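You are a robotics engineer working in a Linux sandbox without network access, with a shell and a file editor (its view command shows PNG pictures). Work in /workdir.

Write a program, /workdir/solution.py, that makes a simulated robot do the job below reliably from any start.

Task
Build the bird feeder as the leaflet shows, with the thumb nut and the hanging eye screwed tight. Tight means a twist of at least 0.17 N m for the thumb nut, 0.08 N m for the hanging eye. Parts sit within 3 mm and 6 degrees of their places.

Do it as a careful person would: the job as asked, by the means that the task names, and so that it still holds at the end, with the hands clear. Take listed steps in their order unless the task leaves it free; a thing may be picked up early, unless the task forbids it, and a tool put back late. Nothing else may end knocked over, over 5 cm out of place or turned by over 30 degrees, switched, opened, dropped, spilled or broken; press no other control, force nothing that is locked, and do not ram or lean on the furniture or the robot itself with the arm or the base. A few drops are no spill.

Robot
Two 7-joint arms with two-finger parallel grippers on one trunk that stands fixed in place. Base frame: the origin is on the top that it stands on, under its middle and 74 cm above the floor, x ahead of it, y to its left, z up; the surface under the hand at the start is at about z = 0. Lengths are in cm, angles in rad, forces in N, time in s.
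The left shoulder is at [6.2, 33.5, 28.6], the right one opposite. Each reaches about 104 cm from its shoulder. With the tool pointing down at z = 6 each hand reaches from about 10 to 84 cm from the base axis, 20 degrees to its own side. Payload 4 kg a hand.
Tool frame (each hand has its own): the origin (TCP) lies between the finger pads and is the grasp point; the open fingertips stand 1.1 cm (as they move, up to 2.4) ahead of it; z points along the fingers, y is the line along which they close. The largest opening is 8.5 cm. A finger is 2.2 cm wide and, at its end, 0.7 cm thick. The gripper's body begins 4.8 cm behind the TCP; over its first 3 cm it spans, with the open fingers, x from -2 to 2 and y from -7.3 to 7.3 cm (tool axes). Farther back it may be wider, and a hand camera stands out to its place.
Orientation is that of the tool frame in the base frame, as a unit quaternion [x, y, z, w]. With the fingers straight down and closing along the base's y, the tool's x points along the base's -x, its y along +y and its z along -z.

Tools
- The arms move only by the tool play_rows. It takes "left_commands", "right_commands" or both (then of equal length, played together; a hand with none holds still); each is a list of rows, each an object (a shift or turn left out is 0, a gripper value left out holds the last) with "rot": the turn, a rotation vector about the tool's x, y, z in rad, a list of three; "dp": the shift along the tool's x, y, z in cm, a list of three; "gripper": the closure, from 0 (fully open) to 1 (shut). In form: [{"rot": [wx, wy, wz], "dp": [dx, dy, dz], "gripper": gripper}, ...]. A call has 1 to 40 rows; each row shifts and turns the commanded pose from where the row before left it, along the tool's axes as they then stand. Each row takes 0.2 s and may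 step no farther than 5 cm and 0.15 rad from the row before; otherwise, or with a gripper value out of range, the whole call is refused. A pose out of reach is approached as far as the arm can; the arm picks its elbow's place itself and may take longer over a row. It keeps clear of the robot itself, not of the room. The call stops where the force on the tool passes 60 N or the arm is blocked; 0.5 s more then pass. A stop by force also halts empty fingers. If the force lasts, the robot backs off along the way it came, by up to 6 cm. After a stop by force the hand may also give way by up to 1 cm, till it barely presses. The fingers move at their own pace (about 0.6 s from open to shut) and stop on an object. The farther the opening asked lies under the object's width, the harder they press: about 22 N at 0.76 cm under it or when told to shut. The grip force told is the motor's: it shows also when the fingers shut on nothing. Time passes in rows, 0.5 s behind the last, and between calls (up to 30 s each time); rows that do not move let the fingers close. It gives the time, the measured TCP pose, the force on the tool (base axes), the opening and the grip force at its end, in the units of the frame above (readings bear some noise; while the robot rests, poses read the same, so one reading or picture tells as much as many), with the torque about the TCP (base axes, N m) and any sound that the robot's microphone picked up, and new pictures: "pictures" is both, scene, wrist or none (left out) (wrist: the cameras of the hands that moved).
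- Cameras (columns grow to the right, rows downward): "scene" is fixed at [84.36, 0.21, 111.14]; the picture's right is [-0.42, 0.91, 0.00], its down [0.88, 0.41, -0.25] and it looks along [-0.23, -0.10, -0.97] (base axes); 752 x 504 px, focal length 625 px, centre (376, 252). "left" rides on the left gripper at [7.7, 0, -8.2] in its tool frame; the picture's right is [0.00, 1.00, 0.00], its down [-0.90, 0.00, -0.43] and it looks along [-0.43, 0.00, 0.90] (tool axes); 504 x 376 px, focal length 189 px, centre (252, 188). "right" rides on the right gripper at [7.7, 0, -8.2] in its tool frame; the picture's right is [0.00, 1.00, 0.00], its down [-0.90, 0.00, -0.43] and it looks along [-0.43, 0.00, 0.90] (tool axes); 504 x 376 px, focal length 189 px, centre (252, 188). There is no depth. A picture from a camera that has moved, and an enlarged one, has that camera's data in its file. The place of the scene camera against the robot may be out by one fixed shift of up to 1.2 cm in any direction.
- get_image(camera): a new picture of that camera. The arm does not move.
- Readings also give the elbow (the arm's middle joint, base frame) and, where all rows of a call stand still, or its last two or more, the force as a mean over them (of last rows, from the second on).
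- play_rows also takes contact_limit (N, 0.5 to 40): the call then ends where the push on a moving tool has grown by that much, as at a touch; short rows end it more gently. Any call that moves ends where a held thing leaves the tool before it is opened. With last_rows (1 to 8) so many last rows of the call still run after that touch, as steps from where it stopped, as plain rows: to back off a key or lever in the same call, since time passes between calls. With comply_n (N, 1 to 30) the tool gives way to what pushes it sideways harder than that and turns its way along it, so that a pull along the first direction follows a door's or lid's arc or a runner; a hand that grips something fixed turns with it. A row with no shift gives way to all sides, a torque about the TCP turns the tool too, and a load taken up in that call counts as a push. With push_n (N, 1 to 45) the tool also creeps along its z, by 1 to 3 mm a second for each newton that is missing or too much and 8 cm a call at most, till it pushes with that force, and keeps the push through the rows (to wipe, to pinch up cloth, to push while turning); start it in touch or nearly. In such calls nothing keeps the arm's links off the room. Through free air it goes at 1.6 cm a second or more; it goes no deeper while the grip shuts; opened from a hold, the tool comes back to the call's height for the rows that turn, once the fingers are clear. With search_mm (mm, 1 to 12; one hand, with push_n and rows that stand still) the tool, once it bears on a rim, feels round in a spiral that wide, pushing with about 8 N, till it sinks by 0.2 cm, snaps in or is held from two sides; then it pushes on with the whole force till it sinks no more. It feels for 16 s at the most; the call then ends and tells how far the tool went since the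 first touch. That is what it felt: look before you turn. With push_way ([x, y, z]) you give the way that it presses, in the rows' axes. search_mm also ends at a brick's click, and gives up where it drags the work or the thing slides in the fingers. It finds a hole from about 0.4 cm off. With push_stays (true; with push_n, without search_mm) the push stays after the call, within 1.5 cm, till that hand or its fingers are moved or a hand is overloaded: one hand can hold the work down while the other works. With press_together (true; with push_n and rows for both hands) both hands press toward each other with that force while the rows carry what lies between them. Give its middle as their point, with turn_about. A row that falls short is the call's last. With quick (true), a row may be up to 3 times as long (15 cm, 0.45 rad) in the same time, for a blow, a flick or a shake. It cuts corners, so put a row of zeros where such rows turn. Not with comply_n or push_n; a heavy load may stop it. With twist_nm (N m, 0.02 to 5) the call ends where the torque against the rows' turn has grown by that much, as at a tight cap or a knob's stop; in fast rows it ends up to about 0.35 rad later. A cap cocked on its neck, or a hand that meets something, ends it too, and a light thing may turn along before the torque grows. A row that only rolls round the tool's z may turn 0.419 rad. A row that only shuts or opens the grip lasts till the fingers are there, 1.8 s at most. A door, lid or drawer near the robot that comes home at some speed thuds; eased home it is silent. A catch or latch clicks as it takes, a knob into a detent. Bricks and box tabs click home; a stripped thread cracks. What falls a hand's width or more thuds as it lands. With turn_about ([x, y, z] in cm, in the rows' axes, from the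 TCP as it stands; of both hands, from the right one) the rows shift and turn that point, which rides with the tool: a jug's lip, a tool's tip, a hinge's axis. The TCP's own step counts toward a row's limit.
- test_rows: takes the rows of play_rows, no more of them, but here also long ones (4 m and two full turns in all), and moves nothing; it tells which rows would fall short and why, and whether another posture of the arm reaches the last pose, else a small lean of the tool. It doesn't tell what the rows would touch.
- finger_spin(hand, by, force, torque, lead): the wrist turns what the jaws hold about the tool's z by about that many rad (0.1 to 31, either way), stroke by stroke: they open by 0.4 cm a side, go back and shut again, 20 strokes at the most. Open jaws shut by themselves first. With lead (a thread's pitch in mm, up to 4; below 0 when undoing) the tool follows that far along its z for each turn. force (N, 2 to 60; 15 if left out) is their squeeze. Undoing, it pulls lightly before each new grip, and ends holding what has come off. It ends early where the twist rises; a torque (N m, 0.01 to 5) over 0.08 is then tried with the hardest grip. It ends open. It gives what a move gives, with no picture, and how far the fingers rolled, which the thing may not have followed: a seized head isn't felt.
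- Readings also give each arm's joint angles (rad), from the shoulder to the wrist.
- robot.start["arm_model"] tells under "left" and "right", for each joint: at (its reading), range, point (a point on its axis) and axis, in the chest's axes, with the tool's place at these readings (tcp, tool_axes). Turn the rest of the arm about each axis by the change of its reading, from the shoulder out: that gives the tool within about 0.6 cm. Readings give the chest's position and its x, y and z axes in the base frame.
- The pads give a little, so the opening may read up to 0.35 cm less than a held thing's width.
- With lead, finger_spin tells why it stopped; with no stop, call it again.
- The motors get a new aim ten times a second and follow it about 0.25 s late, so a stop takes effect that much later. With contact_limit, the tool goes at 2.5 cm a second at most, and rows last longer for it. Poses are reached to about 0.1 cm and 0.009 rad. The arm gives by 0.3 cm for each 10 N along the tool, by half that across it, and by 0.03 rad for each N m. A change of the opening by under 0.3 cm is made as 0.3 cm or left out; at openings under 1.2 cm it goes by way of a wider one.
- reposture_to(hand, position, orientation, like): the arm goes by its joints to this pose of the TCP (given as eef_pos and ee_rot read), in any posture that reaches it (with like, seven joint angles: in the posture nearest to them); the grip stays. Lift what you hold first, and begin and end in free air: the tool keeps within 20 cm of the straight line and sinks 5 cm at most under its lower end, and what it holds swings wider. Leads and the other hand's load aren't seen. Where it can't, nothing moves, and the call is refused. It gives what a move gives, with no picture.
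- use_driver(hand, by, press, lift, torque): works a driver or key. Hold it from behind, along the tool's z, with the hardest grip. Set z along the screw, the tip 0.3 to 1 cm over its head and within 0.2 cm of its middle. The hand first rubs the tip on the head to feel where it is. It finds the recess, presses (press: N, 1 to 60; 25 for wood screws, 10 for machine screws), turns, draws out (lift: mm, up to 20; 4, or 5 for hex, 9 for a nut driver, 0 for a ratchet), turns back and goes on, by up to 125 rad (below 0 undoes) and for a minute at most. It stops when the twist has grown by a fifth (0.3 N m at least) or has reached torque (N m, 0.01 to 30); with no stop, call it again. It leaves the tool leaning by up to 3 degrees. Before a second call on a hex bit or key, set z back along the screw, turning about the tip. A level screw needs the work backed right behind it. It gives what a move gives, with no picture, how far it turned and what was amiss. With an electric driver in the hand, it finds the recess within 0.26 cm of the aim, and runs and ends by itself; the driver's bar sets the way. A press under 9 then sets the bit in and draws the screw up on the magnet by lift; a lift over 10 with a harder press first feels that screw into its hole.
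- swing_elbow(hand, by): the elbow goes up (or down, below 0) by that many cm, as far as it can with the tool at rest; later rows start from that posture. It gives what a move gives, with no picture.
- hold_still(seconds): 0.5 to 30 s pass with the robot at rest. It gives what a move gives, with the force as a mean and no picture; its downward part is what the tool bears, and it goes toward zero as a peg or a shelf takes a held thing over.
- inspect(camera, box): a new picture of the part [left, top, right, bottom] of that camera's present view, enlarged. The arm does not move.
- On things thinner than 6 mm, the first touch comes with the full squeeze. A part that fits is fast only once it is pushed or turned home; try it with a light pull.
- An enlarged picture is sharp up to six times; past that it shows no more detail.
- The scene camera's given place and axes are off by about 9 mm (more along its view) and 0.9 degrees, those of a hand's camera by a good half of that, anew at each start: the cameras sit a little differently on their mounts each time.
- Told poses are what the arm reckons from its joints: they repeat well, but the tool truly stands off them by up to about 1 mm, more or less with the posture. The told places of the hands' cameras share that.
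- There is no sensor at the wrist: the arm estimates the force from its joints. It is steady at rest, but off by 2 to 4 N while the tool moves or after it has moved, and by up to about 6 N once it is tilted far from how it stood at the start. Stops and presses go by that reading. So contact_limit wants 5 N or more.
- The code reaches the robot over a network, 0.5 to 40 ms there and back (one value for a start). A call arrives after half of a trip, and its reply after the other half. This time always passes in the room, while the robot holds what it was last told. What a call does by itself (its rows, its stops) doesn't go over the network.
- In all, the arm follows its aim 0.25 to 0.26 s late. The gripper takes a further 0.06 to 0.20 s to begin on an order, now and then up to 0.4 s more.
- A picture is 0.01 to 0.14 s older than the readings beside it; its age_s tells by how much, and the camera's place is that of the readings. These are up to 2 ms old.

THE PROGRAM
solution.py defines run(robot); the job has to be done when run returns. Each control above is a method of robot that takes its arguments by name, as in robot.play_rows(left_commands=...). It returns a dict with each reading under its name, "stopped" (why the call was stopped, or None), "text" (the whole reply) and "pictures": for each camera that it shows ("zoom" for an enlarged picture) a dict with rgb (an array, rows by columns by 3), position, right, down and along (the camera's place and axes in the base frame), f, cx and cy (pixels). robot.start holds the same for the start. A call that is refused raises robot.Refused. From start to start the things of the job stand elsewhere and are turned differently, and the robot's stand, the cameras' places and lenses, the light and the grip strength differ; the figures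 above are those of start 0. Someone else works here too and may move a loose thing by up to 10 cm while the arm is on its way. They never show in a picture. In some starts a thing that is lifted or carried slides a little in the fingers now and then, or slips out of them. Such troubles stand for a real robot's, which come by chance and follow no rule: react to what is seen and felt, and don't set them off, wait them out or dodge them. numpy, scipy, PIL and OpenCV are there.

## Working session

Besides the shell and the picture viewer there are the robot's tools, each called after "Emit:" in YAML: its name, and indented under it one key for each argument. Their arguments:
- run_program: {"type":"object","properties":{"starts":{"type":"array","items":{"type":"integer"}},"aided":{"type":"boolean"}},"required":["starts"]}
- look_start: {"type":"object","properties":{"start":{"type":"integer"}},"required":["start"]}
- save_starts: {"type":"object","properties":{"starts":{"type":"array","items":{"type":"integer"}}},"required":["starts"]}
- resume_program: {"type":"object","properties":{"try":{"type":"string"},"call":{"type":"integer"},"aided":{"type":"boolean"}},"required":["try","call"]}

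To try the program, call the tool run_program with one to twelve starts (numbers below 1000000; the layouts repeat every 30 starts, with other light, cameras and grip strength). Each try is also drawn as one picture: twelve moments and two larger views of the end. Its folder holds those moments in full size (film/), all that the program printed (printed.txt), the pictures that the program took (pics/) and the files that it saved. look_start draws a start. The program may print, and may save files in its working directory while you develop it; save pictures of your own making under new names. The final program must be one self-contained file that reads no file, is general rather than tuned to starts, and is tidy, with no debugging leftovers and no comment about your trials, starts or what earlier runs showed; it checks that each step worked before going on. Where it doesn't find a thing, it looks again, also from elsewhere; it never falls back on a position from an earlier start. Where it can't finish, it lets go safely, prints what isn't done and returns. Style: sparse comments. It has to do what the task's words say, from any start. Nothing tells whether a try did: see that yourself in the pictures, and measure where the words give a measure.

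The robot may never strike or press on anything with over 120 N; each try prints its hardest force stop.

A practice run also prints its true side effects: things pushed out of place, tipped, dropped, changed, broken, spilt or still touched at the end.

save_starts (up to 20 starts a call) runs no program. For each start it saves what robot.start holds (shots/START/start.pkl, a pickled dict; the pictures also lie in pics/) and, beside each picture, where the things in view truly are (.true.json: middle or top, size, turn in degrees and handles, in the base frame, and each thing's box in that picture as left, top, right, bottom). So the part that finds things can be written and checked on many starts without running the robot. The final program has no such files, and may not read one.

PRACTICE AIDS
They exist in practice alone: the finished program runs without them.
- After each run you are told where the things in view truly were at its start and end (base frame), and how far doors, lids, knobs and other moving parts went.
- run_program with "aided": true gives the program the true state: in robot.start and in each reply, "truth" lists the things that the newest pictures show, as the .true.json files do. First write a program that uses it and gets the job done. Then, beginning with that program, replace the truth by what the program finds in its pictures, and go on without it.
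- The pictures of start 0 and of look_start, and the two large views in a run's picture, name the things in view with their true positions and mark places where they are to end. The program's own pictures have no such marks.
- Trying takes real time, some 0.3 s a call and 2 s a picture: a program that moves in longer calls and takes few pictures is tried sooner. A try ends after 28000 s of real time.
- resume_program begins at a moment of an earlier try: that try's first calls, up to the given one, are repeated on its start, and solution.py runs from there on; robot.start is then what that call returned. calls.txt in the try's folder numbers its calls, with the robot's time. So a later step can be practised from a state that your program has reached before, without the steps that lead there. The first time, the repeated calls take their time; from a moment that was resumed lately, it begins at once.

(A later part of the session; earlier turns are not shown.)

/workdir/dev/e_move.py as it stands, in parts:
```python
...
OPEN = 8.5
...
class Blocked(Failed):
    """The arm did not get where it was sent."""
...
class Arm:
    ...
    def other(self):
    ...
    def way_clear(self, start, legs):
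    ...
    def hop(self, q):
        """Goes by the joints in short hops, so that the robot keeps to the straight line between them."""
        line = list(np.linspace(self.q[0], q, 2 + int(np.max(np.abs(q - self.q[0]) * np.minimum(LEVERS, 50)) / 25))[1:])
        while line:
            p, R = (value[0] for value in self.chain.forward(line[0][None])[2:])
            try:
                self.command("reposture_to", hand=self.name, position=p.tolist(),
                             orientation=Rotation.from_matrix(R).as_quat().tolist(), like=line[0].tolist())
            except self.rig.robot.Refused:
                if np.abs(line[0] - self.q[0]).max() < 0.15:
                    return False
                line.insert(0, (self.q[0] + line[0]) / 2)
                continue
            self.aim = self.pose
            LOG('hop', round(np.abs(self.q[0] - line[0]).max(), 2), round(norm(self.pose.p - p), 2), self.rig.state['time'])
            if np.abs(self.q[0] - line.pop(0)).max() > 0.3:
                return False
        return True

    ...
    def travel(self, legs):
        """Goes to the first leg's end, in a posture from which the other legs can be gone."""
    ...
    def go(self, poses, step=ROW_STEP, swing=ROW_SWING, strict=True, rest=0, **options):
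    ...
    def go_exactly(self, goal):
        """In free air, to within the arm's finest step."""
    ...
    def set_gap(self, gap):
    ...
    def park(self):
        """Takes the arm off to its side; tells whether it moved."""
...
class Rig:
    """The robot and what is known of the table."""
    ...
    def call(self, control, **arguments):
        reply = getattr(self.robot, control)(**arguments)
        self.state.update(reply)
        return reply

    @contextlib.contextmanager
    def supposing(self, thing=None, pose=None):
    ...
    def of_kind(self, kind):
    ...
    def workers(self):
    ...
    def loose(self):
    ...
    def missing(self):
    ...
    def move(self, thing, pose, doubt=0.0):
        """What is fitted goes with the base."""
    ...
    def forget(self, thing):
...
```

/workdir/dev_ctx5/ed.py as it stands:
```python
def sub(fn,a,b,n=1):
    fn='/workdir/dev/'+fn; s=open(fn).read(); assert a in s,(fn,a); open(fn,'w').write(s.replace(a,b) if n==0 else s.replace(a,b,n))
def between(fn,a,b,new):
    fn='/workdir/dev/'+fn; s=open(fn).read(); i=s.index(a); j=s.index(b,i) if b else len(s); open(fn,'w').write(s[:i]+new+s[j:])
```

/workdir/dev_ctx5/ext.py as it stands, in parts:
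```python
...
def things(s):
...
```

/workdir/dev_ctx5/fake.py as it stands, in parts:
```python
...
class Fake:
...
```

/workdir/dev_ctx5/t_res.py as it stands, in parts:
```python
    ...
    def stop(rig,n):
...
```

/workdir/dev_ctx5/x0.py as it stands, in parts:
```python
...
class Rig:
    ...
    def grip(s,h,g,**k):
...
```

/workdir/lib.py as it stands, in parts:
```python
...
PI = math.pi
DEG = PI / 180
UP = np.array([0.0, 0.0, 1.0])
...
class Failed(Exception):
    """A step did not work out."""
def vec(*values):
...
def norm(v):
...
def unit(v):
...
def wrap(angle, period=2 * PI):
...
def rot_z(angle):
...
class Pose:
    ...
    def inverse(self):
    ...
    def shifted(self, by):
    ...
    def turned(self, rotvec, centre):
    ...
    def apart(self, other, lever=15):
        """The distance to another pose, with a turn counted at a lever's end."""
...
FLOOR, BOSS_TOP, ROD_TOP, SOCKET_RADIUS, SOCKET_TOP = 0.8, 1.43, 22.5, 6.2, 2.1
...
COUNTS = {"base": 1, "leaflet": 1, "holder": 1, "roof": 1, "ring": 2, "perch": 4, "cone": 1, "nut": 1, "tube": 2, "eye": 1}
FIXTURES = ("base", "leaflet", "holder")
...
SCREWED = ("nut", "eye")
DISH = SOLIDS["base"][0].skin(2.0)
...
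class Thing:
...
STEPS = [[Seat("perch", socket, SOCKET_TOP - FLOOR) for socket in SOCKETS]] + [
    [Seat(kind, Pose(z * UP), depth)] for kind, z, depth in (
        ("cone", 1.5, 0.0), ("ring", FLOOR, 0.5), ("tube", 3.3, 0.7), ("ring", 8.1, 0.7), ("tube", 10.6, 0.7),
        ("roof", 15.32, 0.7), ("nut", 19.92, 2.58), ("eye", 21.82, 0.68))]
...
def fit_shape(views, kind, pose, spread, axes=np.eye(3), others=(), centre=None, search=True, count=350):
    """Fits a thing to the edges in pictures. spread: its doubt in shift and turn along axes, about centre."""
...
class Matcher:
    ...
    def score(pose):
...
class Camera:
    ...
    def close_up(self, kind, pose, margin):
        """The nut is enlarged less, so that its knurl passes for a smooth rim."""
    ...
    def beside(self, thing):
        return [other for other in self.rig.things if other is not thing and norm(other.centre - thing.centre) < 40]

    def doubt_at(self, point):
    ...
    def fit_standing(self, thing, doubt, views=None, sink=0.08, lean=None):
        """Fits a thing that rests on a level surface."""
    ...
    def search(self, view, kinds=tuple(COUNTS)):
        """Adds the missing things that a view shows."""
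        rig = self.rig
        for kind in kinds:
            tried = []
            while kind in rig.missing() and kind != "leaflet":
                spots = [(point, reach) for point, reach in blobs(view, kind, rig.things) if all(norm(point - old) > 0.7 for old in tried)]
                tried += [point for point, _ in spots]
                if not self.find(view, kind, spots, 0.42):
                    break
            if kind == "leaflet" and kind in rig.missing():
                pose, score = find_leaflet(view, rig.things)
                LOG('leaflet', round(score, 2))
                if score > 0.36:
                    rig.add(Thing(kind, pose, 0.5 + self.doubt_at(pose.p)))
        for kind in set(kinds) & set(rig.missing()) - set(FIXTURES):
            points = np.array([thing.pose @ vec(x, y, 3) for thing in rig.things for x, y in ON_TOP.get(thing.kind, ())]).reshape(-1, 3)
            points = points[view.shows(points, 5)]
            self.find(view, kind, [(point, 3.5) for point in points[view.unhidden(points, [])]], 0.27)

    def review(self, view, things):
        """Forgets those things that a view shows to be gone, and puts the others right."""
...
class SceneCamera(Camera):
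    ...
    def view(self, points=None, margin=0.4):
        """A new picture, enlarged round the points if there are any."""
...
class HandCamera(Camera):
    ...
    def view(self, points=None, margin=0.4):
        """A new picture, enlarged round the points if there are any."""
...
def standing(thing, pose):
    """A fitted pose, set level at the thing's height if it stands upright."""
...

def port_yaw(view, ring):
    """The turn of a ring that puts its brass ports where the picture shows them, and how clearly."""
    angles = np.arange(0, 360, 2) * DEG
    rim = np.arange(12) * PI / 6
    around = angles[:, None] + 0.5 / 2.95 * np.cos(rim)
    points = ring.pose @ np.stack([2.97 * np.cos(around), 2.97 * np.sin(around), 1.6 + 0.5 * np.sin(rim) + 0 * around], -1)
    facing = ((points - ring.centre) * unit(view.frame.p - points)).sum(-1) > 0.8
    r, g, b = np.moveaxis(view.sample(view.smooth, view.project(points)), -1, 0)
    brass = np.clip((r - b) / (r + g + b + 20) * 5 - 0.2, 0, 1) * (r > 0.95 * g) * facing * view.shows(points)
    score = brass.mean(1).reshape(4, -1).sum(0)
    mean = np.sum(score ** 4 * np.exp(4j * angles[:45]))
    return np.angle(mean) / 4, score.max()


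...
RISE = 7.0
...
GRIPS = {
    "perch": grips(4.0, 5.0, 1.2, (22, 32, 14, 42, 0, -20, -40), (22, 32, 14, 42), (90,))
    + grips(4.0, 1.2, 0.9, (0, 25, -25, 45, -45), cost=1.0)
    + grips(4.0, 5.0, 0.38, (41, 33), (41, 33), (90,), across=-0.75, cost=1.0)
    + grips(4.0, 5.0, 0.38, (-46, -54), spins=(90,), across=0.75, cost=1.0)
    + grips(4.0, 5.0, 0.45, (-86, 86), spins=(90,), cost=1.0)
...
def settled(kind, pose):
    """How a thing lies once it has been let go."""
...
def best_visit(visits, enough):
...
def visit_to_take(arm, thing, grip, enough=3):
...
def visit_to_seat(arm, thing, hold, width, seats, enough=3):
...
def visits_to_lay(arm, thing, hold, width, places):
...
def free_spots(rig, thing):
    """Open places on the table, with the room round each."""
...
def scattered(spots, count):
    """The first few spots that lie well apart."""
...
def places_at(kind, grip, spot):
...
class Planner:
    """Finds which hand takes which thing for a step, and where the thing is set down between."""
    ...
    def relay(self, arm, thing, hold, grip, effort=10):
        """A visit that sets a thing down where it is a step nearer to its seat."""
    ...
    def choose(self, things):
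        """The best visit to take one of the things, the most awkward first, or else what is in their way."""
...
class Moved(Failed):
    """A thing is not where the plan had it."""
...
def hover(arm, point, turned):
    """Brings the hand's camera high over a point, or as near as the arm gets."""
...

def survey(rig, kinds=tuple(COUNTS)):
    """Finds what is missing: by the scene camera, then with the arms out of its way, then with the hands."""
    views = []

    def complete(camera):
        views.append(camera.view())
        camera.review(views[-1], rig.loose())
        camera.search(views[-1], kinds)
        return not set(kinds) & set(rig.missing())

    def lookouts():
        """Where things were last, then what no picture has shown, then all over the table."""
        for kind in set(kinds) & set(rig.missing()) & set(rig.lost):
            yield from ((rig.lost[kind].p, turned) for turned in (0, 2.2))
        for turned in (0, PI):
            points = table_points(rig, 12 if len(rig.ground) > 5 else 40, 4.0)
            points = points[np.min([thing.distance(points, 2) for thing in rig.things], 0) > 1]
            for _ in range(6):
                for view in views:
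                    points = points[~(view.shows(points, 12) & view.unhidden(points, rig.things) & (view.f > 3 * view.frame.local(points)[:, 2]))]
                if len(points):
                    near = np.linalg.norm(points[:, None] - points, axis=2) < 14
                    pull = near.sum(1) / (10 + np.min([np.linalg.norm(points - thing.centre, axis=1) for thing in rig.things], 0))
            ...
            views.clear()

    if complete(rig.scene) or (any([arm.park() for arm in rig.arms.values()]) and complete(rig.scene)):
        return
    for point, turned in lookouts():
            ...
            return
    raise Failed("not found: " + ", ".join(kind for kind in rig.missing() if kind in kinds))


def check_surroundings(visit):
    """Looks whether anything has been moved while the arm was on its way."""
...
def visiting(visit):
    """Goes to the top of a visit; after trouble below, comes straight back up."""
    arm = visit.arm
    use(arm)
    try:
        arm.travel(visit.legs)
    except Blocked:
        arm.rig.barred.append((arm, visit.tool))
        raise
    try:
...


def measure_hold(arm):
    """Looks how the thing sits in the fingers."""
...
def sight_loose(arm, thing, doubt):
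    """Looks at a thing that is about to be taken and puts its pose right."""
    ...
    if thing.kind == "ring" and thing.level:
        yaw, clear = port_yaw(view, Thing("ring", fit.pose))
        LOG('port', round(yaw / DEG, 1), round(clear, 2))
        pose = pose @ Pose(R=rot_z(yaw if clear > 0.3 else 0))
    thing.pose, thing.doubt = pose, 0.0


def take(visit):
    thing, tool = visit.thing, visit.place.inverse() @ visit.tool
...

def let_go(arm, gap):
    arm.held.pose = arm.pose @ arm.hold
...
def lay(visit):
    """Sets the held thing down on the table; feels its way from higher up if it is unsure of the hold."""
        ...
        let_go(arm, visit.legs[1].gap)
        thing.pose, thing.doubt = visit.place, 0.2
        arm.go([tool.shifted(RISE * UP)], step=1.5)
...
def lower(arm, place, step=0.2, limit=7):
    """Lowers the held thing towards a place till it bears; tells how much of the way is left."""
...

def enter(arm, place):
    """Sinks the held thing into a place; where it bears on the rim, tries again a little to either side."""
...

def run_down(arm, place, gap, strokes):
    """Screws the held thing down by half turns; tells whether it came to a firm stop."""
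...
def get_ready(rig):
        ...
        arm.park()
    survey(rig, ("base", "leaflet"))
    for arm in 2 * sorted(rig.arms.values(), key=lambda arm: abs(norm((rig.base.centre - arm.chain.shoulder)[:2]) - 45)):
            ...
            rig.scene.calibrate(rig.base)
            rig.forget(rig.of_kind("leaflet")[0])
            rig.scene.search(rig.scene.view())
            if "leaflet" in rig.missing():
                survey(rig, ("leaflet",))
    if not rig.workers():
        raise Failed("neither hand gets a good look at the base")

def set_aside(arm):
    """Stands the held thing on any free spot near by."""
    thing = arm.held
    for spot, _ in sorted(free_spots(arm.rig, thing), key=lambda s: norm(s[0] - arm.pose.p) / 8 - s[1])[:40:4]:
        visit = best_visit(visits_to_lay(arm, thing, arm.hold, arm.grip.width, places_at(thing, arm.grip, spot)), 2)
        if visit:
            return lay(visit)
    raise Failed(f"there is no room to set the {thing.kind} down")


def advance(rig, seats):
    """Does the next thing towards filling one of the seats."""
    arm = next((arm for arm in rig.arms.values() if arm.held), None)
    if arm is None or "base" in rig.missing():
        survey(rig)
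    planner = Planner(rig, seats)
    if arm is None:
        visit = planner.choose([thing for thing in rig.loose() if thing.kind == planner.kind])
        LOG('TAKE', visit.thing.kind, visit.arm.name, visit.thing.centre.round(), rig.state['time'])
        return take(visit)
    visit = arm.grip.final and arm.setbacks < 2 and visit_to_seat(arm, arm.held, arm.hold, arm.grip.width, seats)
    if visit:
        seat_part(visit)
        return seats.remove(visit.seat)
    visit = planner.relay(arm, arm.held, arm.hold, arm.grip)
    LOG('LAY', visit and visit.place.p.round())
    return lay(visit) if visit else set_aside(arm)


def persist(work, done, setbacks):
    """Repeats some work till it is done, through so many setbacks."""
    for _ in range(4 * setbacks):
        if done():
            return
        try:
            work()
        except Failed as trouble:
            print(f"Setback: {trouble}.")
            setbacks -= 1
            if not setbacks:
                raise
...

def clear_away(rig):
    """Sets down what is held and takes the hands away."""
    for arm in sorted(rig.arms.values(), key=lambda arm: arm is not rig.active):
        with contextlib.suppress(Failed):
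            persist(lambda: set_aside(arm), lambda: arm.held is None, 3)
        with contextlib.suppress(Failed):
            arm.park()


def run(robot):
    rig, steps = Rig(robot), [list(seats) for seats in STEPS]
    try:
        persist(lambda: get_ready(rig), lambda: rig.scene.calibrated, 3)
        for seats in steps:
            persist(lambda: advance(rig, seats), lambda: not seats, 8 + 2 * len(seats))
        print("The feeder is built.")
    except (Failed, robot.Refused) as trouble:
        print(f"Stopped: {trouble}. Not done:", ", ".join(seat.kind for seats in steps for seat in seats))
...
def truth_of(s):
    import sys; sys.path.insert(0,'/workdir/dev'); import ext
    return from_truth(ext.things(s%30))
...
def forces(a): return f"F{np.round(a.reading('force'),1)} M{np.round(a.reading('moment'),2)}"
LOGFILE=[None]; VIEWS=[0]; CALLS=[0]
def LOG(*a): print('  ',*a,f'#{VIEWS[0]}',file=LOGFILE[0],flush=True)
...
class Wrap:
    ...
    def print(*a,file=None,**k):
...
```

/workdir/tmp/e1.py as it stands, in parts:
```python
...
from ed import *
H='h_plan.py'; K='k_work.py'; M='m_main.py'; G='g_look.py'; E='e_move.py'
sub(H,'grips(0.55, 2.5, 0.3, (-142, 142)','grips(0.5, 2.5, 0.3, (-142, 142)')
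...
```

```bash
cd /workdir && cat > tmp/e2.py <<'EOF'
import sys; sys.path.insert(0,'/workdir/dev')
from ed import *
H='h_plan.py'; K='k_work.py'; M='m_main.py'; G='g_look.py'; E='e_move.py'
sub(E,'''            except self.rig.robot.Refused:
                if np.abs(line''','''            except Blocked:
                if np.abs(line''')
sub(E,'''        reply = getattr(self.robot, control)(**arguments)
''','''        try:
            reply = getattr(self.robot, control)(**arguments)
        except self.robot.Refused as refusal:
            raise Blocked(f"{control} was refused ({refusal})") from refusal
''')
sub(G,'''        return [other for other in self.rig.things if other is not thing and norm(other.centre - thing.centre) < 40]
''','''        rig = self.rig
        riders = [Thing(r.kind, thing.pose @ rig.lost["base"].inverse() @ r.pose) for r in rig.riders if thing.kind == "base"]
        return riders + [other for other in rig.things if other is not thing and norm(other.centre - thing.centre) < 40]
''')
sub(K,'''def survey(rig, kinds=tuple(COUNTS)):
    """Finds what is missing: by the scene camera, then with the arms out of its way, then with the hands."""
    views = []

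    def complete(camera):
        views.append(camera.view())
        camera.review(views[-1], rig.loose())
        camera.search(views[-1], kinds)
        return not set(kinds) & set(rig.missing())

    def lookouts():
        """Where things were last, then what no picture has shown, then all over the table."""
        for kind in set(kinds) & set(rig.missing()) & set(rig.lost):
            yield from ((rig.lost[kind].p, turned) for turned in (0, 2.2))
''','''def survey(rig, needed, kinds=tuple(COUNTS)):
    """Finds what is missing: by the scene camera, then with the arms out of its way, then with the hands.
    What stays hidden is left till it is needed."""
    views = []

    def lacking():
        return [kind for kind in needed if not any(kind in FIXTURES or not thing.fitted for thing in rig.of_kind(kind))]

    def wanted():
        return [kind for kind in rig.missing() if kind in lacking() or (kind in kinds and kind not in rig.hidden)]

    def complete(camera):
        views.append(camera.view())
        camera.review(views[-1], rig.loose())
        camera.search(views[-1], kinds)
        return not wanted()

    def lookouts():
        """Where things were last, then what no picture has shown, then all over the table."""
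        for kind in wanted():
            places = [rig.lost[kind]] if kind in rig.lost else [holder.pose for holder in rig.of_kind("holder") if kind == "perch"]
            yield from ((place.p, turned) for place in places for turned in (0, 2.2) if kind in wanted())
''')
sub(K,'''    raise Failed("not found: " + ", ".join(kind for kind in rig.missing() if kind in kinds))
''','''    rig.hidden |= set(wanted())
    if lacking():
        raise Failed("not found: " + ", ".join(lacking()))


def search_seats(rig, seats):
    """A part that was lost over its place may have dropped in there."""
    kind = seats[0].kind
    for seat in seats:
        place = rig.base.pose @ seat.pose
        if kind not in rig.missing() or kind not in rig.lost or norm((rig.lost[kind].p - place.p)[:2]) > 5:
            continue
        hover(rig.active, place.p, 0)
        guesses = [Thing(kind, place @ Pose(0.3 * UP, rot_z(yaw * DEG))) for yaw in range(0, 180 if kind == "eye" else 1, 20)]
        views = [rig.active.camera.close_up(kind, place, 2.0)]
        fits = [rig.active.camera.fit_standing(guess, 0.2, views, 0.4, lean) for guess in guesses for lean in (0.01, 0.15)]
        fit = max(fits, key=lambda fit: fit.support - 0.5 * fit.pose.tilt)
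        LOG('seat', kind, round(fit.support, 2), np.round(fit.pose.p - place.p, 2), round(fit.pose.tilt / DEG, 1))
        if fit.support > 0.55:
            rig.things.append(Thing(kind, fit.pose, 0.2, kind in SCREWED))
''')
between(K,'def take(visit)','def let_go','''def grasp(visit):
    """Goes down and shuts the fingers on the thing, unless a closer look calls for another plan."""
    arm, thing, tool = visit.arm, visit.thing, visit.place.inverse() @ visit.tool
    arm.set_gap(visit.legs[0].gap)
    check_surroundings(visit)
    sight_loose(arm, thing, 0.25 + thing.doubt)
    down = replace(visit.legs[1], pose=thing.pose @ tool, room=0.2)
    above = down.pose.shifted(visit.legs[0].pose.p - visit.tool.p)
    if thing.pose.apart(visit.place, 6) > 1.5 or not arm.way_clear(above, [down]):
        return False
    arm.go([above, down.pose.shifted(UP * 5)])
    arm.go([down.pose], contact_limit=10)
    sight_loose(arm, thing, 0.12)
    if down.pose.apart(thing.pose @ tool, 3) > 0.5:
        raise Moved(f"the {thing.kind} has shifted")
    arm.set_gap(0)
    if abs(arm.gap - visit.grip.width) > 0.45:
        LOG('gap', arm.gap)
        arm.set_gap(down.gap)
        thing.doubt = 0.3
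        raise Failed(f"the fingers did not shut on the {thing.kind} as planned")
    hold = arm.pose.inverse() @ thing.pose
    arm.held, arm.grip, arm.setbacks = thing, visit.grip, 0
    arm.hold = hold.shifted(vec(0, tool.inverse().p[1] - hold.p[1], 0))
    fit = arm.camera.fit_standing(thing, 0.1)
    if fit.support > 0.5:
        arm.hold = arm.pose.inverse() @ fit.pose
    LOG('closed', arm.gap, round(fit.support, 2), np.round(arm.hold.p - hold.p, 2))
    return True


def take(visit):
    with visiting(visit) as arm:
        if grasp(visit):
            arm.go([arm.aim.shifted(visit.legs[0].pose.p - visit.tool.p)], step=1.5)
            measure_hold(arm)
            if arm.held.kind == "ring" and visit.grip.final:
                arm.hold = arm.hold @ port_turn(arm.camera.close_up("ring", arm.held.pose, 0.6), arm.held)


''')
sub(K,'''        yaw, clear = port_yaw(view, Thing("ring", fit.pose))
        LOG('port', round(yaw / DEG, 1), round(clear, 2))
        pose = pose @ Pose(R=rot_z(yaw if clear > 0.3 else 0))
''','''        pose = pose @ port_turn(view, Thing("ring", fit.pose))
''')
sub(G,'''def port_yaw(view, ring):
    """The turn of a ring that puts its brass ports where the picture shows them, and how clearly."""''','''def port_turn(view, ring):
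    """The turn of a ring that puts its brass ports where the picture shows them."""''')
sub(G,'''    return np.angle(mean) / 4, score.max()
''','''    LOG('port', round(np.angle(mean) / 4 / DEG, 1), round(score.max(), 2))
    return Pose(R=rot_z(np.angle(mean) / 4 if score.max() > 0.3 else 0))
''')
sub(K,'thing.pose, thing.doubt = visit.place, 0.2','''thing.pose, thing.doubt = settled(thing.kind, visit.place), 0.2
        if thing.pose is not visit.place or not sure:
            thing.doubt = 0.5''')
between(K,'def enter(','def run_down','''def enter(arm, place, height):
    """Sinks the held thing to a height over a place; where it bears on the rim, tries again a little to either side.
    Gives the place as it was found."""
    across = unit(arm.pose.R[:, 0] * vec(1, 1, 0))
    for k, side in [(0, 0), (1, 0), (-1, 0), (2, 0), (-2, 0), (0, 1), (0, -1), (3, 0), (-3, 0)]:
        aim = place.shifted(0.1 * (k * across + side * np.cross(UP, across)) + height * UP)
        if k or side:
            arm.go([arm.aim.shifted(0.4 * UP)])
            arm.go_exactly(aim.shifted((left + 0.3) * UP) @ arm.hold.inverse())
        lower(arm, aim)
        measure_hold(arm)
        left = (arm.pose @ arm.hold).p[2] - aim.p[2]
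        if left < 0.25:
            return aim.shifted(-height * UP)
    raise Failed(f"the {arm.held.kind} does not go in")


def sight_base(arm, views, mouth):
    """The base's pose as this arm sees it, truest at the mouth. Once the roof is on, that shows where the rod is."""
    rig, base = arm.rig, arm.rig.base
    roof = next((thing for thing in rig.of_kind("roof") if thing.fitted), None)

    def fit_base(views, pose, doubt):
        spread = doubt * vec(1, 1, 0.4, 0.01, 0.01, 0.06)
        return fit_shape(views, "base", pose, spread, others=arm.camera.beside(base), centre=pose @ mouth)

    fit = arm.camera.fit_standing(roof, 0.4, views) if roof else fit_base(views, base.pose, 0.2)
    LOG('base', round(fit.support, 2), np.round(fit.pose.p - roof.pose.p if roof else fit.pose @ mouth - base.pose @ mouth, 3))
    if fit.support < 0.4:
        rig.forget(base)
        raise Moved("the base is not where it was")
    pose = fit.pose
    if roof:
        pose = base.pose.shifted(fit.pose.p - roof.pose.p)
        rig.move(base, standing(base, pose))
        rod = fit_base(views[-1:], pose, 0.06)
        LOG('rod', round(rod.support, 2), np.round(rod.pose @ mouth - pose @ mouth, 3))
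        pose = rod.pose if rod.support > 0.7 else pose
    seen = Pose(pose @ mouth - rot_z(pose.yaw) @ mouth, rot_z(pose.yaw))
    rig.move(base, standing(base, seen))
    return seen


def line_up(visit):
    """Brings the held thing just over its socket or the rod's tip; gives its place as this arm sees it."""
    arm, base, seat = visit.arm, visit.arm.rig.base, visit.seat
    mouth = seat.pose.p + seat.depth * UP if seat.kind == "perch" else ROD_TOP * UP
    relative = base.pose.inverse() @ visit.place
    around = mouth + np.array([[1, 1, 0.5], [-1, -1, -1.5], [1, -1, 0], [-1, 1, 0]])

    def over(height):
        return (seen @ relative).shifted((mouth[2] - relative.p[2] + height) * UP) @ arm.hold.inverse()

    if seat.kind == "roof":
        arm.go([arm.aim @ Pose((-8, 0, 0))], rest=2)
    views = [arm.camera.view(base.pose @ DISH), arm.camera.view(base.pose @ around)]
    seen = sight_base(arm, views, mouth)
    if seat.kind == "roof":
        arm.go([over(RISE)])
    arm.go([over(2.5)], rest=2)
    measure_hold(arm)
    if seat.kind != "roof":
        seen = sight_base(arm, views + [arm.camera.view(base.pose @ around)], mouth)
    arm.go_exactly(over(0.4))
    return seen @ relative


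''')
between(K,'def run_down',None,'''def run_down(arm, strokes, depth):
    """Screws the held thing down by half turns; tells whether it came to a firm stop."""
    top, width = arm.aim, arm.gap
    centre = top @ vec(arm.hold.p[0], 0, 0)

    def at(stroke, angle):
        return top.turned(-angle * UP, centre).shifted(-min(0.05 * stroke, depth) * UP)

    for stroke in range(strokes):
        if stroke:
            arm.set_gap(3.6)
            arm.go([at(stroke, PI / 2), at(stroke, 0)], swing=0.4, rest=1)
            arm.set_gap(0)
        angle = 0.0
        while angle < PI - 0.05:
            ahead = [at(stroke + a / PI, a) for a in (PI / 2, PI) if a > angle + 0.05]
            free = arm.go(ahead, swing=0.27, strict=False, twist_nm=0.3)
            angle = PI if free else max(angle + 0.02, wrap(top.yaw - arm.pose.yaw - PI / 2) + PI / 2)
            LOG('stroke', stroke, free, round(angle, 2), np.round(arm.pose.p - top.p, 2), arm.gap, forces(arm))
            if not free and arm.held.kind == "nut":
                return True
            for _ in range(0 if free else 5):
                if arm.gap < width + 0.07:
                    angle += 0.06
                    arm.go([at(stroke + angle / PI, angle)], rest=2, strict=False)
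                    LOG('on', arm.gap, forces(arm))
            if arm.gap > width + 0.07 and arm.held.kind == "eye":
                arm.go([at(stroke + angle / PI, angle - 0.1)], strict=False)
                return True
    return False


def screw(arm, seat):
    """Screws the nut or the eye tight; the flat eye prises the fingers apart when it is."""
    thing, base = arm.held, arm.rig.base
    thing.fitted, base.doubt = True, 0.4
    try:
        tight = run_down(arm, 12 if thing.kind == "nut" else 16, max(0.0, (arm.aim @ arm.hold).p[2] - seat.pose.p[2]))
    finally:
        if arm.held:
            let_go(arm, 3.6)
    for _ in range(4 if thing.kind == "nut" else 0):
        stopped = arm.rig.call("finger_spin", hand=arm.name, by=12.6, lead=1.0, torque=0.3)["stopped"] or ""
        tight = "torque asked" in stopped or "too hard" in stopped
        if tight:
            break
    arm.set_gap(4.0)
    arm.go([arm.pose @ Pose((0, 0, -6))], step=2)
    place = sight_base(arm, [arm.camera.close_up("nut", thing.pose, 3.0)], ROD_TOP * UP) @ seat.pose
    thing.pose = Pose(place.p, rot_z(thing.pose.yaw))
    fit = arm.camera.fit_standing(thing, 0.08, sink=0.3)
    LOG('after', round(fit.support, 2), np.round(fit.pose.p - place.p, 2), round(fit.pose.tilt / DEG, 1), 't', arm.rig.state['time'])
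    if fit.support > 0.55 and fit.pose.p[2] > place.p[2] + 0.3:
        thing.pose, tight = fit.pose, False
    if not tight:
        raise Failed(f"the {thing.kind} does not come tight")


def screw_on(visit, seat):
    """Takes up the screwing of a part that is on the rod already; tells whether it is tight now."""
    with visiting(visit) as arm:
        if not grasp(visit):
            return False
        screw(arm, seat)
        return True


def seat_part(visit):
    thing, seat = visit.thing, visit.seat
    with visiting(visit) as arm:
        arm.setbacks += 1
        place = line_up(visit)
        if seat.kind in ("cone", "roof") + SCREWED:
            place = enter(arm, place, ROD_TOP - (0.37 if seat.kind == "eye" else 1.5) - seat.pose.p[2])
        if seat.kind in SCREWED:
            left = lower(arm, place) if seat.kind == "nut" else (arm.pose @ arm.hold).p[2] - place.p[2]
            arm.go([place.shifted((left - 0.05) * UP) @ arm.hold.inverse()], strict=False)
            return screw(arm, seat)
        if seat.kind != "perch" and lower(arm, place.shifted((seat.depth + 0.8) * UP), 0.5, 10) > 0.3:
            raise Failed(f"the {thing.kind} catches on the way down")
        enter(arm, place, 0.0)
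        let_go(arm, visit.legs[1].gap)
        arm.go([arm.pose @ Pose((0, 0, -6))], step=2)
        thing.pose = place
        fit = arm.camera.fit_standing(thing, 0.15, sink=0.3, lean=0.03)
        LOG('after', round(fit.support, 2), np.round(fit.pose.p - place.p, 2), round(fit.pose.tilt / DEG, 1), 't', arm.rig.state['time'])
        if fit.support < 0.3 or norm(fit.pose.p - place.p) > 0.35 or fit.pose.tilt > 5 * DEG:
            thing.pose = fit.pose
            raise Failed(f"the {thing.kind} does not sit in its place")
        thing.pose, thing.fitted = Pose(arm.rig.base.pose @ seat.pose.p, place.R), True


''')
sub(M,'survey(rig, ("base", "leaflet"))','survey(rig, ("base",), ("base", "leaflet"))')
sub(M,'''            rig.forget(rig.of_kind("leaflet")[0])
            rig.scene.search(rig.scene.view())
            if "leaflet" in rig.missing():
                survey(rig, ("leaflet",))
''','''            for leaflet in rig.of_kind("leaflet"):
                rig.forget(leaflet)
            rig.scene.search(rig.scene.view())
            if "leaflet" in rig.missing():
                survey(rig, (), ("leaflet",))
''')
between(M,'def set_aside','def persist','''def set_aside(arm):
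    """Leaves the held thing on a roomy spot near by."""
    thing = arm.held
    for spot in scattered(sorted(free_spots(arm.rig, thing), key=lambda s: norm(s[0] - arm.pose.p) / 8 - s[1]), 12):
        visit = best_visit(visits_to_lay(arm, thing, arm.hold, arm.grip.width, places_at(thing.kind, arm.grip, spot)), 2)
        if visit:
            return lay(visit)
    raise Failed(f"there is no room to set the {thing.kind} down")


def fetch(rig, seats):
    """Takes the part that comes next, or clears the way to it."""
    kind = seats[0].kind
    started = [thing for thing in rig.of_kind(kind) if thing.fitted and kind in SCREWED]
    if started:
        visits = list(filter(None, (visit_to_take(arm, started[0], GRIPS[kind][0]) for arm in rig.workers())))
        if not visits:
            raise Failed(f"the {kind} cannot be reached")
        if screw_on(min(visits, key=lambda visit: visit.cost), seats[0]):
            seats.clear()
        return
    visit = Planner(rig, seats).choose([thing for thing in rig.loose() if thing.kind == kind])
    LOG('TAKE', visit.thing.kind, visit.arm.name, visit.thing.centre.round(), visit.aside, rig.caution, rig.state['time'])
    take(visit)
    if visit.aside and visit.arm.held:
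        set_aside(visit.arm)


def deliver(arm, seats):
    """Brings the held part to its seat, or to where it can be taken better."""
    for ample in (arm.rig.supposing, contextlib.nullcontext) if arm.held.kind == seats[0].kind else ():
        with ample():
            visit = arm.grip.final and arm.setbacks < 2 and visit_to_seat(arm, arm.held, arm.hold, arm.grip.width, seats)
            visit = visit or Planner(arm.rig, seats).relay(arm, arm.held, arm.hold, arm.grip)
        if visit and visit.seat:
            seat_part(visit)
            return seats.remove(visit.seat)
        if visit:
            LOG('LAY', visit.place.p.round(), round(visit.place.tilt / DEG))
            return lay(visit)
    return set_aside(arm)


def advance(rig, seats):
    """Does the next thing towards filling one of the seats."""
    arm = next((arm for arm in rig.arms.values() if arm.held), None)
    if "base" in rig.missing():
        survey(rig, ("base",))
    if arm and arm.held:
        return deliver(arm, seats)
    search_seats(rig, seats)
    survey(rig, ("base", seats[0].kind))
    return fetch(rig, seats)


''')
sub(K,'''        return [kind for kind in needed if not any(kind in FIXTURES or not thing.fitted for thing in rig.of_kind(kind))]
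''','''        return [kind for kind in needed if not any(kind in SCREWED or not thing.fitted for thing in rig.of_kind(kind))]
''')
between(M,'def clear_away','def run','''def clear_away(rig):
    """Sets down what is held and takes the hands away."""
    for arm in sorted(rig.arms.values(), key=lambda arm: arm is not rig.active):
        with contextlib.suppress(Failed):
            persist(lambda: set_aside(arm), lambda: arm.held is None, 3)
        with contextlib.suppress(Failed):
            if arm.held:
                arm.go([arm.pose.shifted(-arm.pose.p[2] * UP)], step=0.5, strict=False, contact_limit=7)
                let_go(arm, min(arm.gap + 2, OPEN))
        with contextlib.suppress(Failed):
            arm.park()


''')
sub(M,'except (Failed, robot.Refused) as trouble','except Failed as trouble')
EOF
python3 tmp/e2.py && bash dev/mk.sh dev/x1.py dev/x2.py dev/t_all.py
cat > tmp/plan.py <<'EOF'
import sys; sys.path[:0]=['/workdir','/workdir/dev']
from fake import *
import lib
class Stop(Exception): pass
def do(v,s):
    a=v.arm
    if rig.active is not a: a.other.park()
    rig.active=a; r=F.rep
    try: a.travel(v.legs); a.set_gap(v.legs[0].gap); a.go([l.pose for l in v.legs[1:]])
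    except Blocked as e: rig.barred.append((a,v.tool)); out.append(s+f'[{e} {v.thing.kind} {v.legs[0].pose.p.round()}]'); return None
    return s+'*'*(F.rep>r)
def job():
  for seats in STEPS:
    k=seats[0].kind; seats=list(seats); s=k[:2]+':'; it=0
    while seats:
        it+=1
        if it>16: raise Stop(s+'LOOP')
        a=next((a for a in rig.arms.values() if a.held),None); P=Planner(rig,seats)
        if not a:
            try: v=P.choose([t for t in rig.of_kind(k) if not t.fitted])
            except Failed as e:
                th=([t for t in rig.of_kind(k) if not t.fitted]+[Thing(k,Pose())])[0]; out.append(s+'FAIL'+str(th.centre.round())); th.fitted=True; th.pose=rig.base.pose@seats.pop().pose; continue
            a=v.arm; r=do(v,s+a.name[0]+'!'*v.aside+'?'*(rig.caution<1))
            if not r: continue
            s=r; a.held,a.hold,a.grip=v.thing,v.grip.tool.inverse(),v.grip; a.set_gap(v.grip.width); a.go([v.legs[0].pose],strict=False); aside=v.aside
            continue
        t=a.held; w=None
        for ample in () if aside else (rig.supposing,contextlib.nullcontext):
            with ample(): w=w or (a.grip.final and visit_to_seat(a,t,a.hold,a.grip.width,seats)) or P.relay(a,t,a.hold,a.grip)
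        if not w:
            s+='a'; w=next(filter(None,(best_visit(visits_to_lay(a,t,a.hold,a.grip.width,places_at(t.kind,a.grip,p)),2) for p in scattered(sorted(free_spots(rig,t),key=lambda s:norm(s[0]-a.pose.p)/8-s[1]),12))),None)
            if not w: raise Stop(s+'NOROOM')
        r=do(w,s+('>' if w.seat else '^' if w.place.tilt<.1 else '/' if w.place.tilt<.7 else '_'))
        if not r: continue
        s=r; a.held=None; a.set_gap(w.legs[-1].gap); t.pose=settled(t.kind,w.place)
        if w.seat:
            k in SCREWED and a.go([a.pose@Pose((0,0,-6))]); t.fitted=True; seats.remove(w.seat); out.append(s); s=k[:2]+':'; it=0
        else: a.go([w.legs[0].pose],strict=False)
for n in map(int,sys.argv[1:]):
    F=Fake(n); rig=Rig(F); rig.things+=truth_of(n); t0=time.time(); out=[]; lib.LOGFILE[0]=open("/dev/null","w"); [setattr(a.camera,"calibrated",True) for a in rig.arms.values()]; rig.ground=[t.centre[:2] for t in rig.things[1:] if t.kind!='leaflet']
    try: job()
    except (Stop,Failed) as e: out.append(str(e))
    print(n,' '.join(out),'sim',round(F.t),'cpu',round(time.time()-t0),flush=True)
EOF
(bash tmp/all.sh tmp/plan.py 330 > tmp/sum.txt &) ; sleep 60; cat tmp/p0.txt tmp/p1.txt
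```

```text
0 pe:r> pe:r> pe:r> pe:r> co:r> ri:r> tu:r*> ri:r> tu:r> ro:r> nu:r> ey:r_r^*r*> sim 278 cpu 16
2 pe:r> pe:r> pe:r> pe:r>* co:r*> ri:r*>* tu:r> ri:r> tu:r> ro:r^r> nu:r> ey:r_r^*r*> sim 422 cpu 19
4 pe:l> pe:l> pe:l> pe:l> co:l> ri:l*> tu:l> ri:l> tu:l> ro:l> nu:l> ey:r_r^l>* sim 261 cpu 16
1 pe:r*> pe:r> pe:r> pe:r>* co:r> ri:r>* tu:r*> ri:r> tu:r*> ro:r> nu:r> ey:l*^r> sim 381 cpu 17
3 pe:r> pe:r> pe:r> pe:r> co:r> ri:r> tu:r> ri:r>* tu:r> ro:r> nu:r>* ey:r_*r^*r*>* sim 362 cpu 18
5 pe:r> pe:r> pe:r> pe:r^r> co:r> ri:r*> tu:r> ri:r> tu:r> ro:r> nu:l>* ey:FAIL[ 81. -37.   1.] sim 264 cpu 16
```

Emit:
run_program:
  starts: [0,2,5,10]

```text
start 0: the program ran to its end; ended at 909 s after 1038 calls; force stops 0; side effects: none; picture: runs/032_start0/film.png
truly, at the start (base frame, cm): feeder base middle [47.5, -17.2, 11.3], turned -43.0 degrees; perch middle [85.2, -30.1, 2.3], turned -78.0 degrees; perch middle [68.1, 5.2, 2.3], turned -7.0 degrees; perch middle [67.9, -30.4, 2.3], turned 50.0 degrees; perch middle [73.5, -0.9, 2.3], turned 155.0 degrees; seed cone middle [35.8, 0.7, 1.4], turned 155.0 degrees; port ring middle [66.7, -5.0, 1.6], turned -46.0 degrees; seed tube middle [33.3, 25.3, 2.8], turned 78.0 degrees; seed tube middle [54.8, 14.9, 2.8], turned 122.0 degrees; feeder roof middle [80.5, -39.8, 2.3], turned -142.0 degrees; thumb nut middle [47.5, 9.7, 0.8], turned -28.0 degrees; hanging eye middle [57.3, -36.9, 0.8], turned -123.0 degrees; leaflet middle [38.5, -49.9, 13.3], turned 129.0 degrees; perch holder middle [64.3, -20.5, 1.1], turned 135.0 degrees
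truly, at the end (base frame, cm): feeder base middle [47.5, -17.2, 11.3], turned -43.0 degrees; perch middle [81.4, -30.4, 0.5], turned -72.0 degrees; perch middle [47.3, -11.0, 3.1], turned 3.0 degrees; perch middle [53.6, -17.0, 3.1], turned -88.0 degrees; perch middle [47.6, -23.4, 3.1], turned -178.0 degrees; seed cone middle [35.8, 0.7, 1.4], turned 155.0 degrees; port ring middle [66.7, -5.0, 1.6], turned -46.0 degrees; seed tube middle [33.3, 25.3, 2.8], turned 78.0 degrees; port ring middle [14.7, 11.9, 1.6], turned -95.0 degrees; seed tube middle [54.8, 14.9, 2.8], turned 122.0 degrees; feeder roof middle [72.6, -36.4, 2.3], turned -163.0 degrees; thumb nut middle [47.5, 9.7, 0.8], turned -28.0 degrees; hanging eye middle [57.3, -36.9, 0.8], turned -123.0 degrees; leaflet middle [38.5, -49.9, 13.3], turned 129.0 degrees
Setback: the perch slipped out of the fingers. #67
Setback: the perch slipped out of the fingers. #87
Setback: the roof slipped out of the fingers. #412
Setback: the roof slipped out of the fingers. #467
Setback: no way to take the perch is free. #469
Setback: no way to take the perch is free. #471
Setback: no way to take the perch is free. #472
Setback: no way to take the perch is free. #473
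Setback: no way to take the perch is free. #474
Setback: no way to take the perch is free. #475
Setback: no way to take the perch is free. #476
Setback: no way to take the perch is free. #477
Setback: no way to take the perch is free. #479
Setback: no way to take the perch is free. #480
Setback: no way to take the perch is free. #481
Setback: no way to take the perch is free. #483
Stopped: no way to take the perch is free. Not done: perch, cone, ring, tube, ring, tube, roof, nut, eye #483

start 2: the program ran to its end; ended at 849 s after 638 calls; force stops 0; side effects: none; picture: runs/032_start2/film.png
truly, at the start (base frame, cm): feeder base middle [52.8, 0.0, 11.3], turned -67.0 degrees; perch middle [41.6, -16.1, 2.3], turned 158.0 degrees; perch middle [52.5, -23.4, 2.3], turned 119.0 degrees; perch middle [45.5, -22.7, 2.3], turned -43.0 degrees; perch middle [80.4, -31.7, 2.3], turned 26.0 degrees; seed cone middle [27.1, -1.0, 1.4], turned 58.0 degrees; port ring middle [45.3, 13.9, 1.6], turned -49.0 degrees; seed tube middle [37.7, 21.0, 2.8], turned -168.0 degrees; port ring middle [23.2, 20.2, 1.6], turned 113.0 degrees; seed tube middle [28.3, 8.3, 2.8], turned 144.0 degrees; feeder roof middle [90.0, -24.9, 2.3], turned -143.0 degrees; thumb nut middle [48.0, 20.3, 0.8], turned 46.0 degrees; hanging eye middle [71.2, -4.2, 0.8], turned 45.0 degrees; leaflet middle [39.4, -47.3, 13.3], turned 116.0 degrees; perch holder middle [64.3, -20.5, 1.1], turned 135.0 degrees
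truly, at the end (base frame, cm): feeder base middle [52.9, 0.1, 11.3], turned -68.0 degrees; perch middle [50.4, -5.6, 3.1], turned -23.0 degrees; perch middle [58.6, -2.3, 3.1], turned 67.0 degrees; perch middle [55.4, 5.8, 3.1], turned -23.0 degrees; perch middle [47.1, 2.5, 3.1], turned 66.0 degrees; port ring middle [52.8, 0.1, 2.4], turned -68.0 degrees; seed tube middle [52.8, 0.1, 6.0], turned -176.0 degrees; port ring middle [52.8, 0.1, 9.7], turned -68.0 degrees; seed tube middle [52.8, 0.0, 13.3], turned 152.0 degrees; feeder roof middle [52.9, 0.1, 17.7], turned -136.0 degrees; thumb nut middle [52.9, 0.1, 20.7], turned 19.0 degrees; hanging eye middle [52.9, 0.1, 23.8], turned -172.0 degrees; leaflet middle [39.4, -47.3, 13.3], turned 116.0 degrees
The feeder is built. #256

start 5: the program ran to its end; ended at 792 s after 583 calls; force stops 0; side effects: none; picture: runs/032_start5/film.png
truly, at the start (base frame, cm): feeder base middle [47.1, -8.9, 11.3], turned -162.0 degrees; perch middle [63.6, -2.6, 2.3], turned -101.0 degrees; perch middle [75.7, -13.3, 2.3], turned 130.0 degrees; perch middle [59.2, 9.4, 2.3], turned 160.0 degrees; perch middle [86.8, -15.8, 2.3], turned -162.0 degrees; seed cone middle [18.7, -11.3, 1.4], turned 142.0 degrees; port ring middle [36.4, 5.0, 1.6], turned 70.0 degrees; seed tube middle [52.7, 17.1, 2.8], turned 117.0 degrees; port ring middle [35.7, 21.4, 1.6], turned -146.0 degrees; seed tube middle [19.1, 11.1, 2.8], turned 99.0 degrees; feeder roof middle [66.0, -39.3, 2.3], turned 158.0 degrees; thumb nut middle [28.3, -12.8, 0.8], turned -165.0 degrees; hanging eye middle [81.5, -36.0, 0.8], turned 130.0 degrees; perch holder middle [64.3, -20.5, 1.1], turned 135.0 degrees; leaflet middle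 [42.6, -50.1, 13.3], turned 137.0 degrees
truly, at the end (base frame, cm): feeder base middle [47.1, -8.9, 11.3], turned -163.0 degrees; perch middle [49.9, -3.4, 3.1], turned 152.0 degrees; perch middle [52.6, -11.8, 3.1], turned -117.0 degrees; perch middle [41.6, -6.0, 3.1], turned -118.0 degrees; perch middle [44.2, -14.4, 3.1], turned -28.0 degrees; seed cone middle [47.1, -9.0, 2.9], turned -139.0 degrees; port ring middle [47.0, -8.9, 9.7], turned 17.0 degrees; seed tube middle [47.0, -8.9, 6.0], turned 120.0 degrees; port ring middle [47.1, -8.9, 2.4], turned -163.0 degrees; seed tube middle [46.9, -8.8, 13.3], turned 40.0 degrees; feeder roof middle [47.0, -8.9, 17.7], turned 160.0 degrees; thumb nut middle [47.1, -8.9, 20.7], turned 172.0 degrees; hanging eye middle [81.5, -36.0, 0.8], turned 130.0 degrees; leaflet middle [42.6, -50.1, 13.3], turned 137.0 degrees
Setback: no way to take the eye is free. #226
Setback: no way to take the eye is free. #227
Setback: no way to take the eye is free. #228
Setback: no way to take the eye is free. #229
Setback: no way to take the eye is free. #230
Setback: no way to take the eye is free. #231
Setback: no way to take the eye is free. #232
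Setback: no way to take the eye is free. #233
Setback: no way to take the eye is free. #234
Setback: no way to take the eye is free. #235
Stopped: no way to take the eye is free. Not done: eye #235

start 10: the program ran to its end; ended at 1435 s after 1068 calls; force stops 0; side effects: none; picture: runs/032_start10/film.png
truly, at the start (base frame, cm): feeder base middle [46.8, -12.1, 11.3], turned -176.0 degrees; perch middle [68.4, 0.1, 2.3], turned -99.0 degrees; perch middle [84.1, -11.6, 2.3], turned -98.0 degrees; perch middle [57.5, 10.8, 2.3], turned 112.0 degrees; perch middle [53.5, -29.6, 2.3], turned -43.0 degrees; seed cone middle [41.3, 22.5, 1.4], turned -72.0 degrees; port ring middle [45.0, 11.3, 1.6], turned -62.0 degrees; seed tube middle [30.6, 22.6, 2.8], turned 29.0 degrees; port ring middle [56.7, 1.8, 1.6], turned -50.0 degrees; seed tube middle [29.7, 5.8, 2.8], turned 172.0 degrees; feeder roof middle [74.0, -36.1, 2.3], turned -128.0 degrees; thumb nut middle [22.9, 0.5, 0.8], turned 64.0 degrees; hanging eye middle [77.5, -18.2, 0.8], turned 58.0 degrees; leaflet middle [39.4, -42.6, 13.3], turned 140.0 degrees; perch holder middle [64.3, -20.5, 1.1], turned 135.0 degrees
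truly, at the end (base frame, cm): feeder base middle [46.8, -12.1, 11.3], turned -176.0 degrees; perch middle [50.9, -7.4, 3.1], turned 140.0 degrees; perch middle [84.1, -11.6, 2.3], turned -98.0 degrees; perch middle [44.0, -17.5, 3.4], turned 113.0 degrees; perch middle [53.5, -29.6, 2.3], turned -43.0 degrees; seed cone middle [41.3, 22.5, 1.4], turned -72.0 degrees; port ring middle [45.0, 11.3, 1.6], turned -62.0 degrees; seed tube middle [30.6, 22.6, 2.8], turned 29.0 degrees; port ring middle [56.7, 1.8, 1.6], turned -50.0 degrees; seed tube middle [29.7, 5.8, 2.8], turned 172.0 degrees; feeder roof middle [74.0, -36.1, 2.3], turned -128.0 degrees; thumb nut middle [22.9, 0.5, 0.8], turned 64.0 degrees; hanging eye middle [77.5, -18.2, 0.8], turned 58.0 degrees; leaflet middle [39.4, -42.6, 13.3], turned 140.0 degrees
Setback: the perch slipped out of the fingers. #68
Setback: the perch is not where it was. #110
Setback: the perch is not where it was. #150
Setback: the perch is not where it was. #194
Setback: the perch is not where it was. #236
Setback: the perch is not where it was. #278
Setback: the perch is not where it was. #322
Setback: the perch is not where it was. #365
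Setback: the perch is not where it was. #407
Setback: the perch is not where it was. #451
Setback: the perch is not where it was. #495
Setback: the perch is not where it was. #537
Setback: the perch is not where it was. #579
Setback: the perch is not where it was. #622
Setback: the perch is not where it was. #666
Setback: the perch is not where it was. #713
Stopped: the perch is not where it was. Not done: perch, perch, perch, cone, ring, tube, ring, tube, roof, nut, eye #713
```

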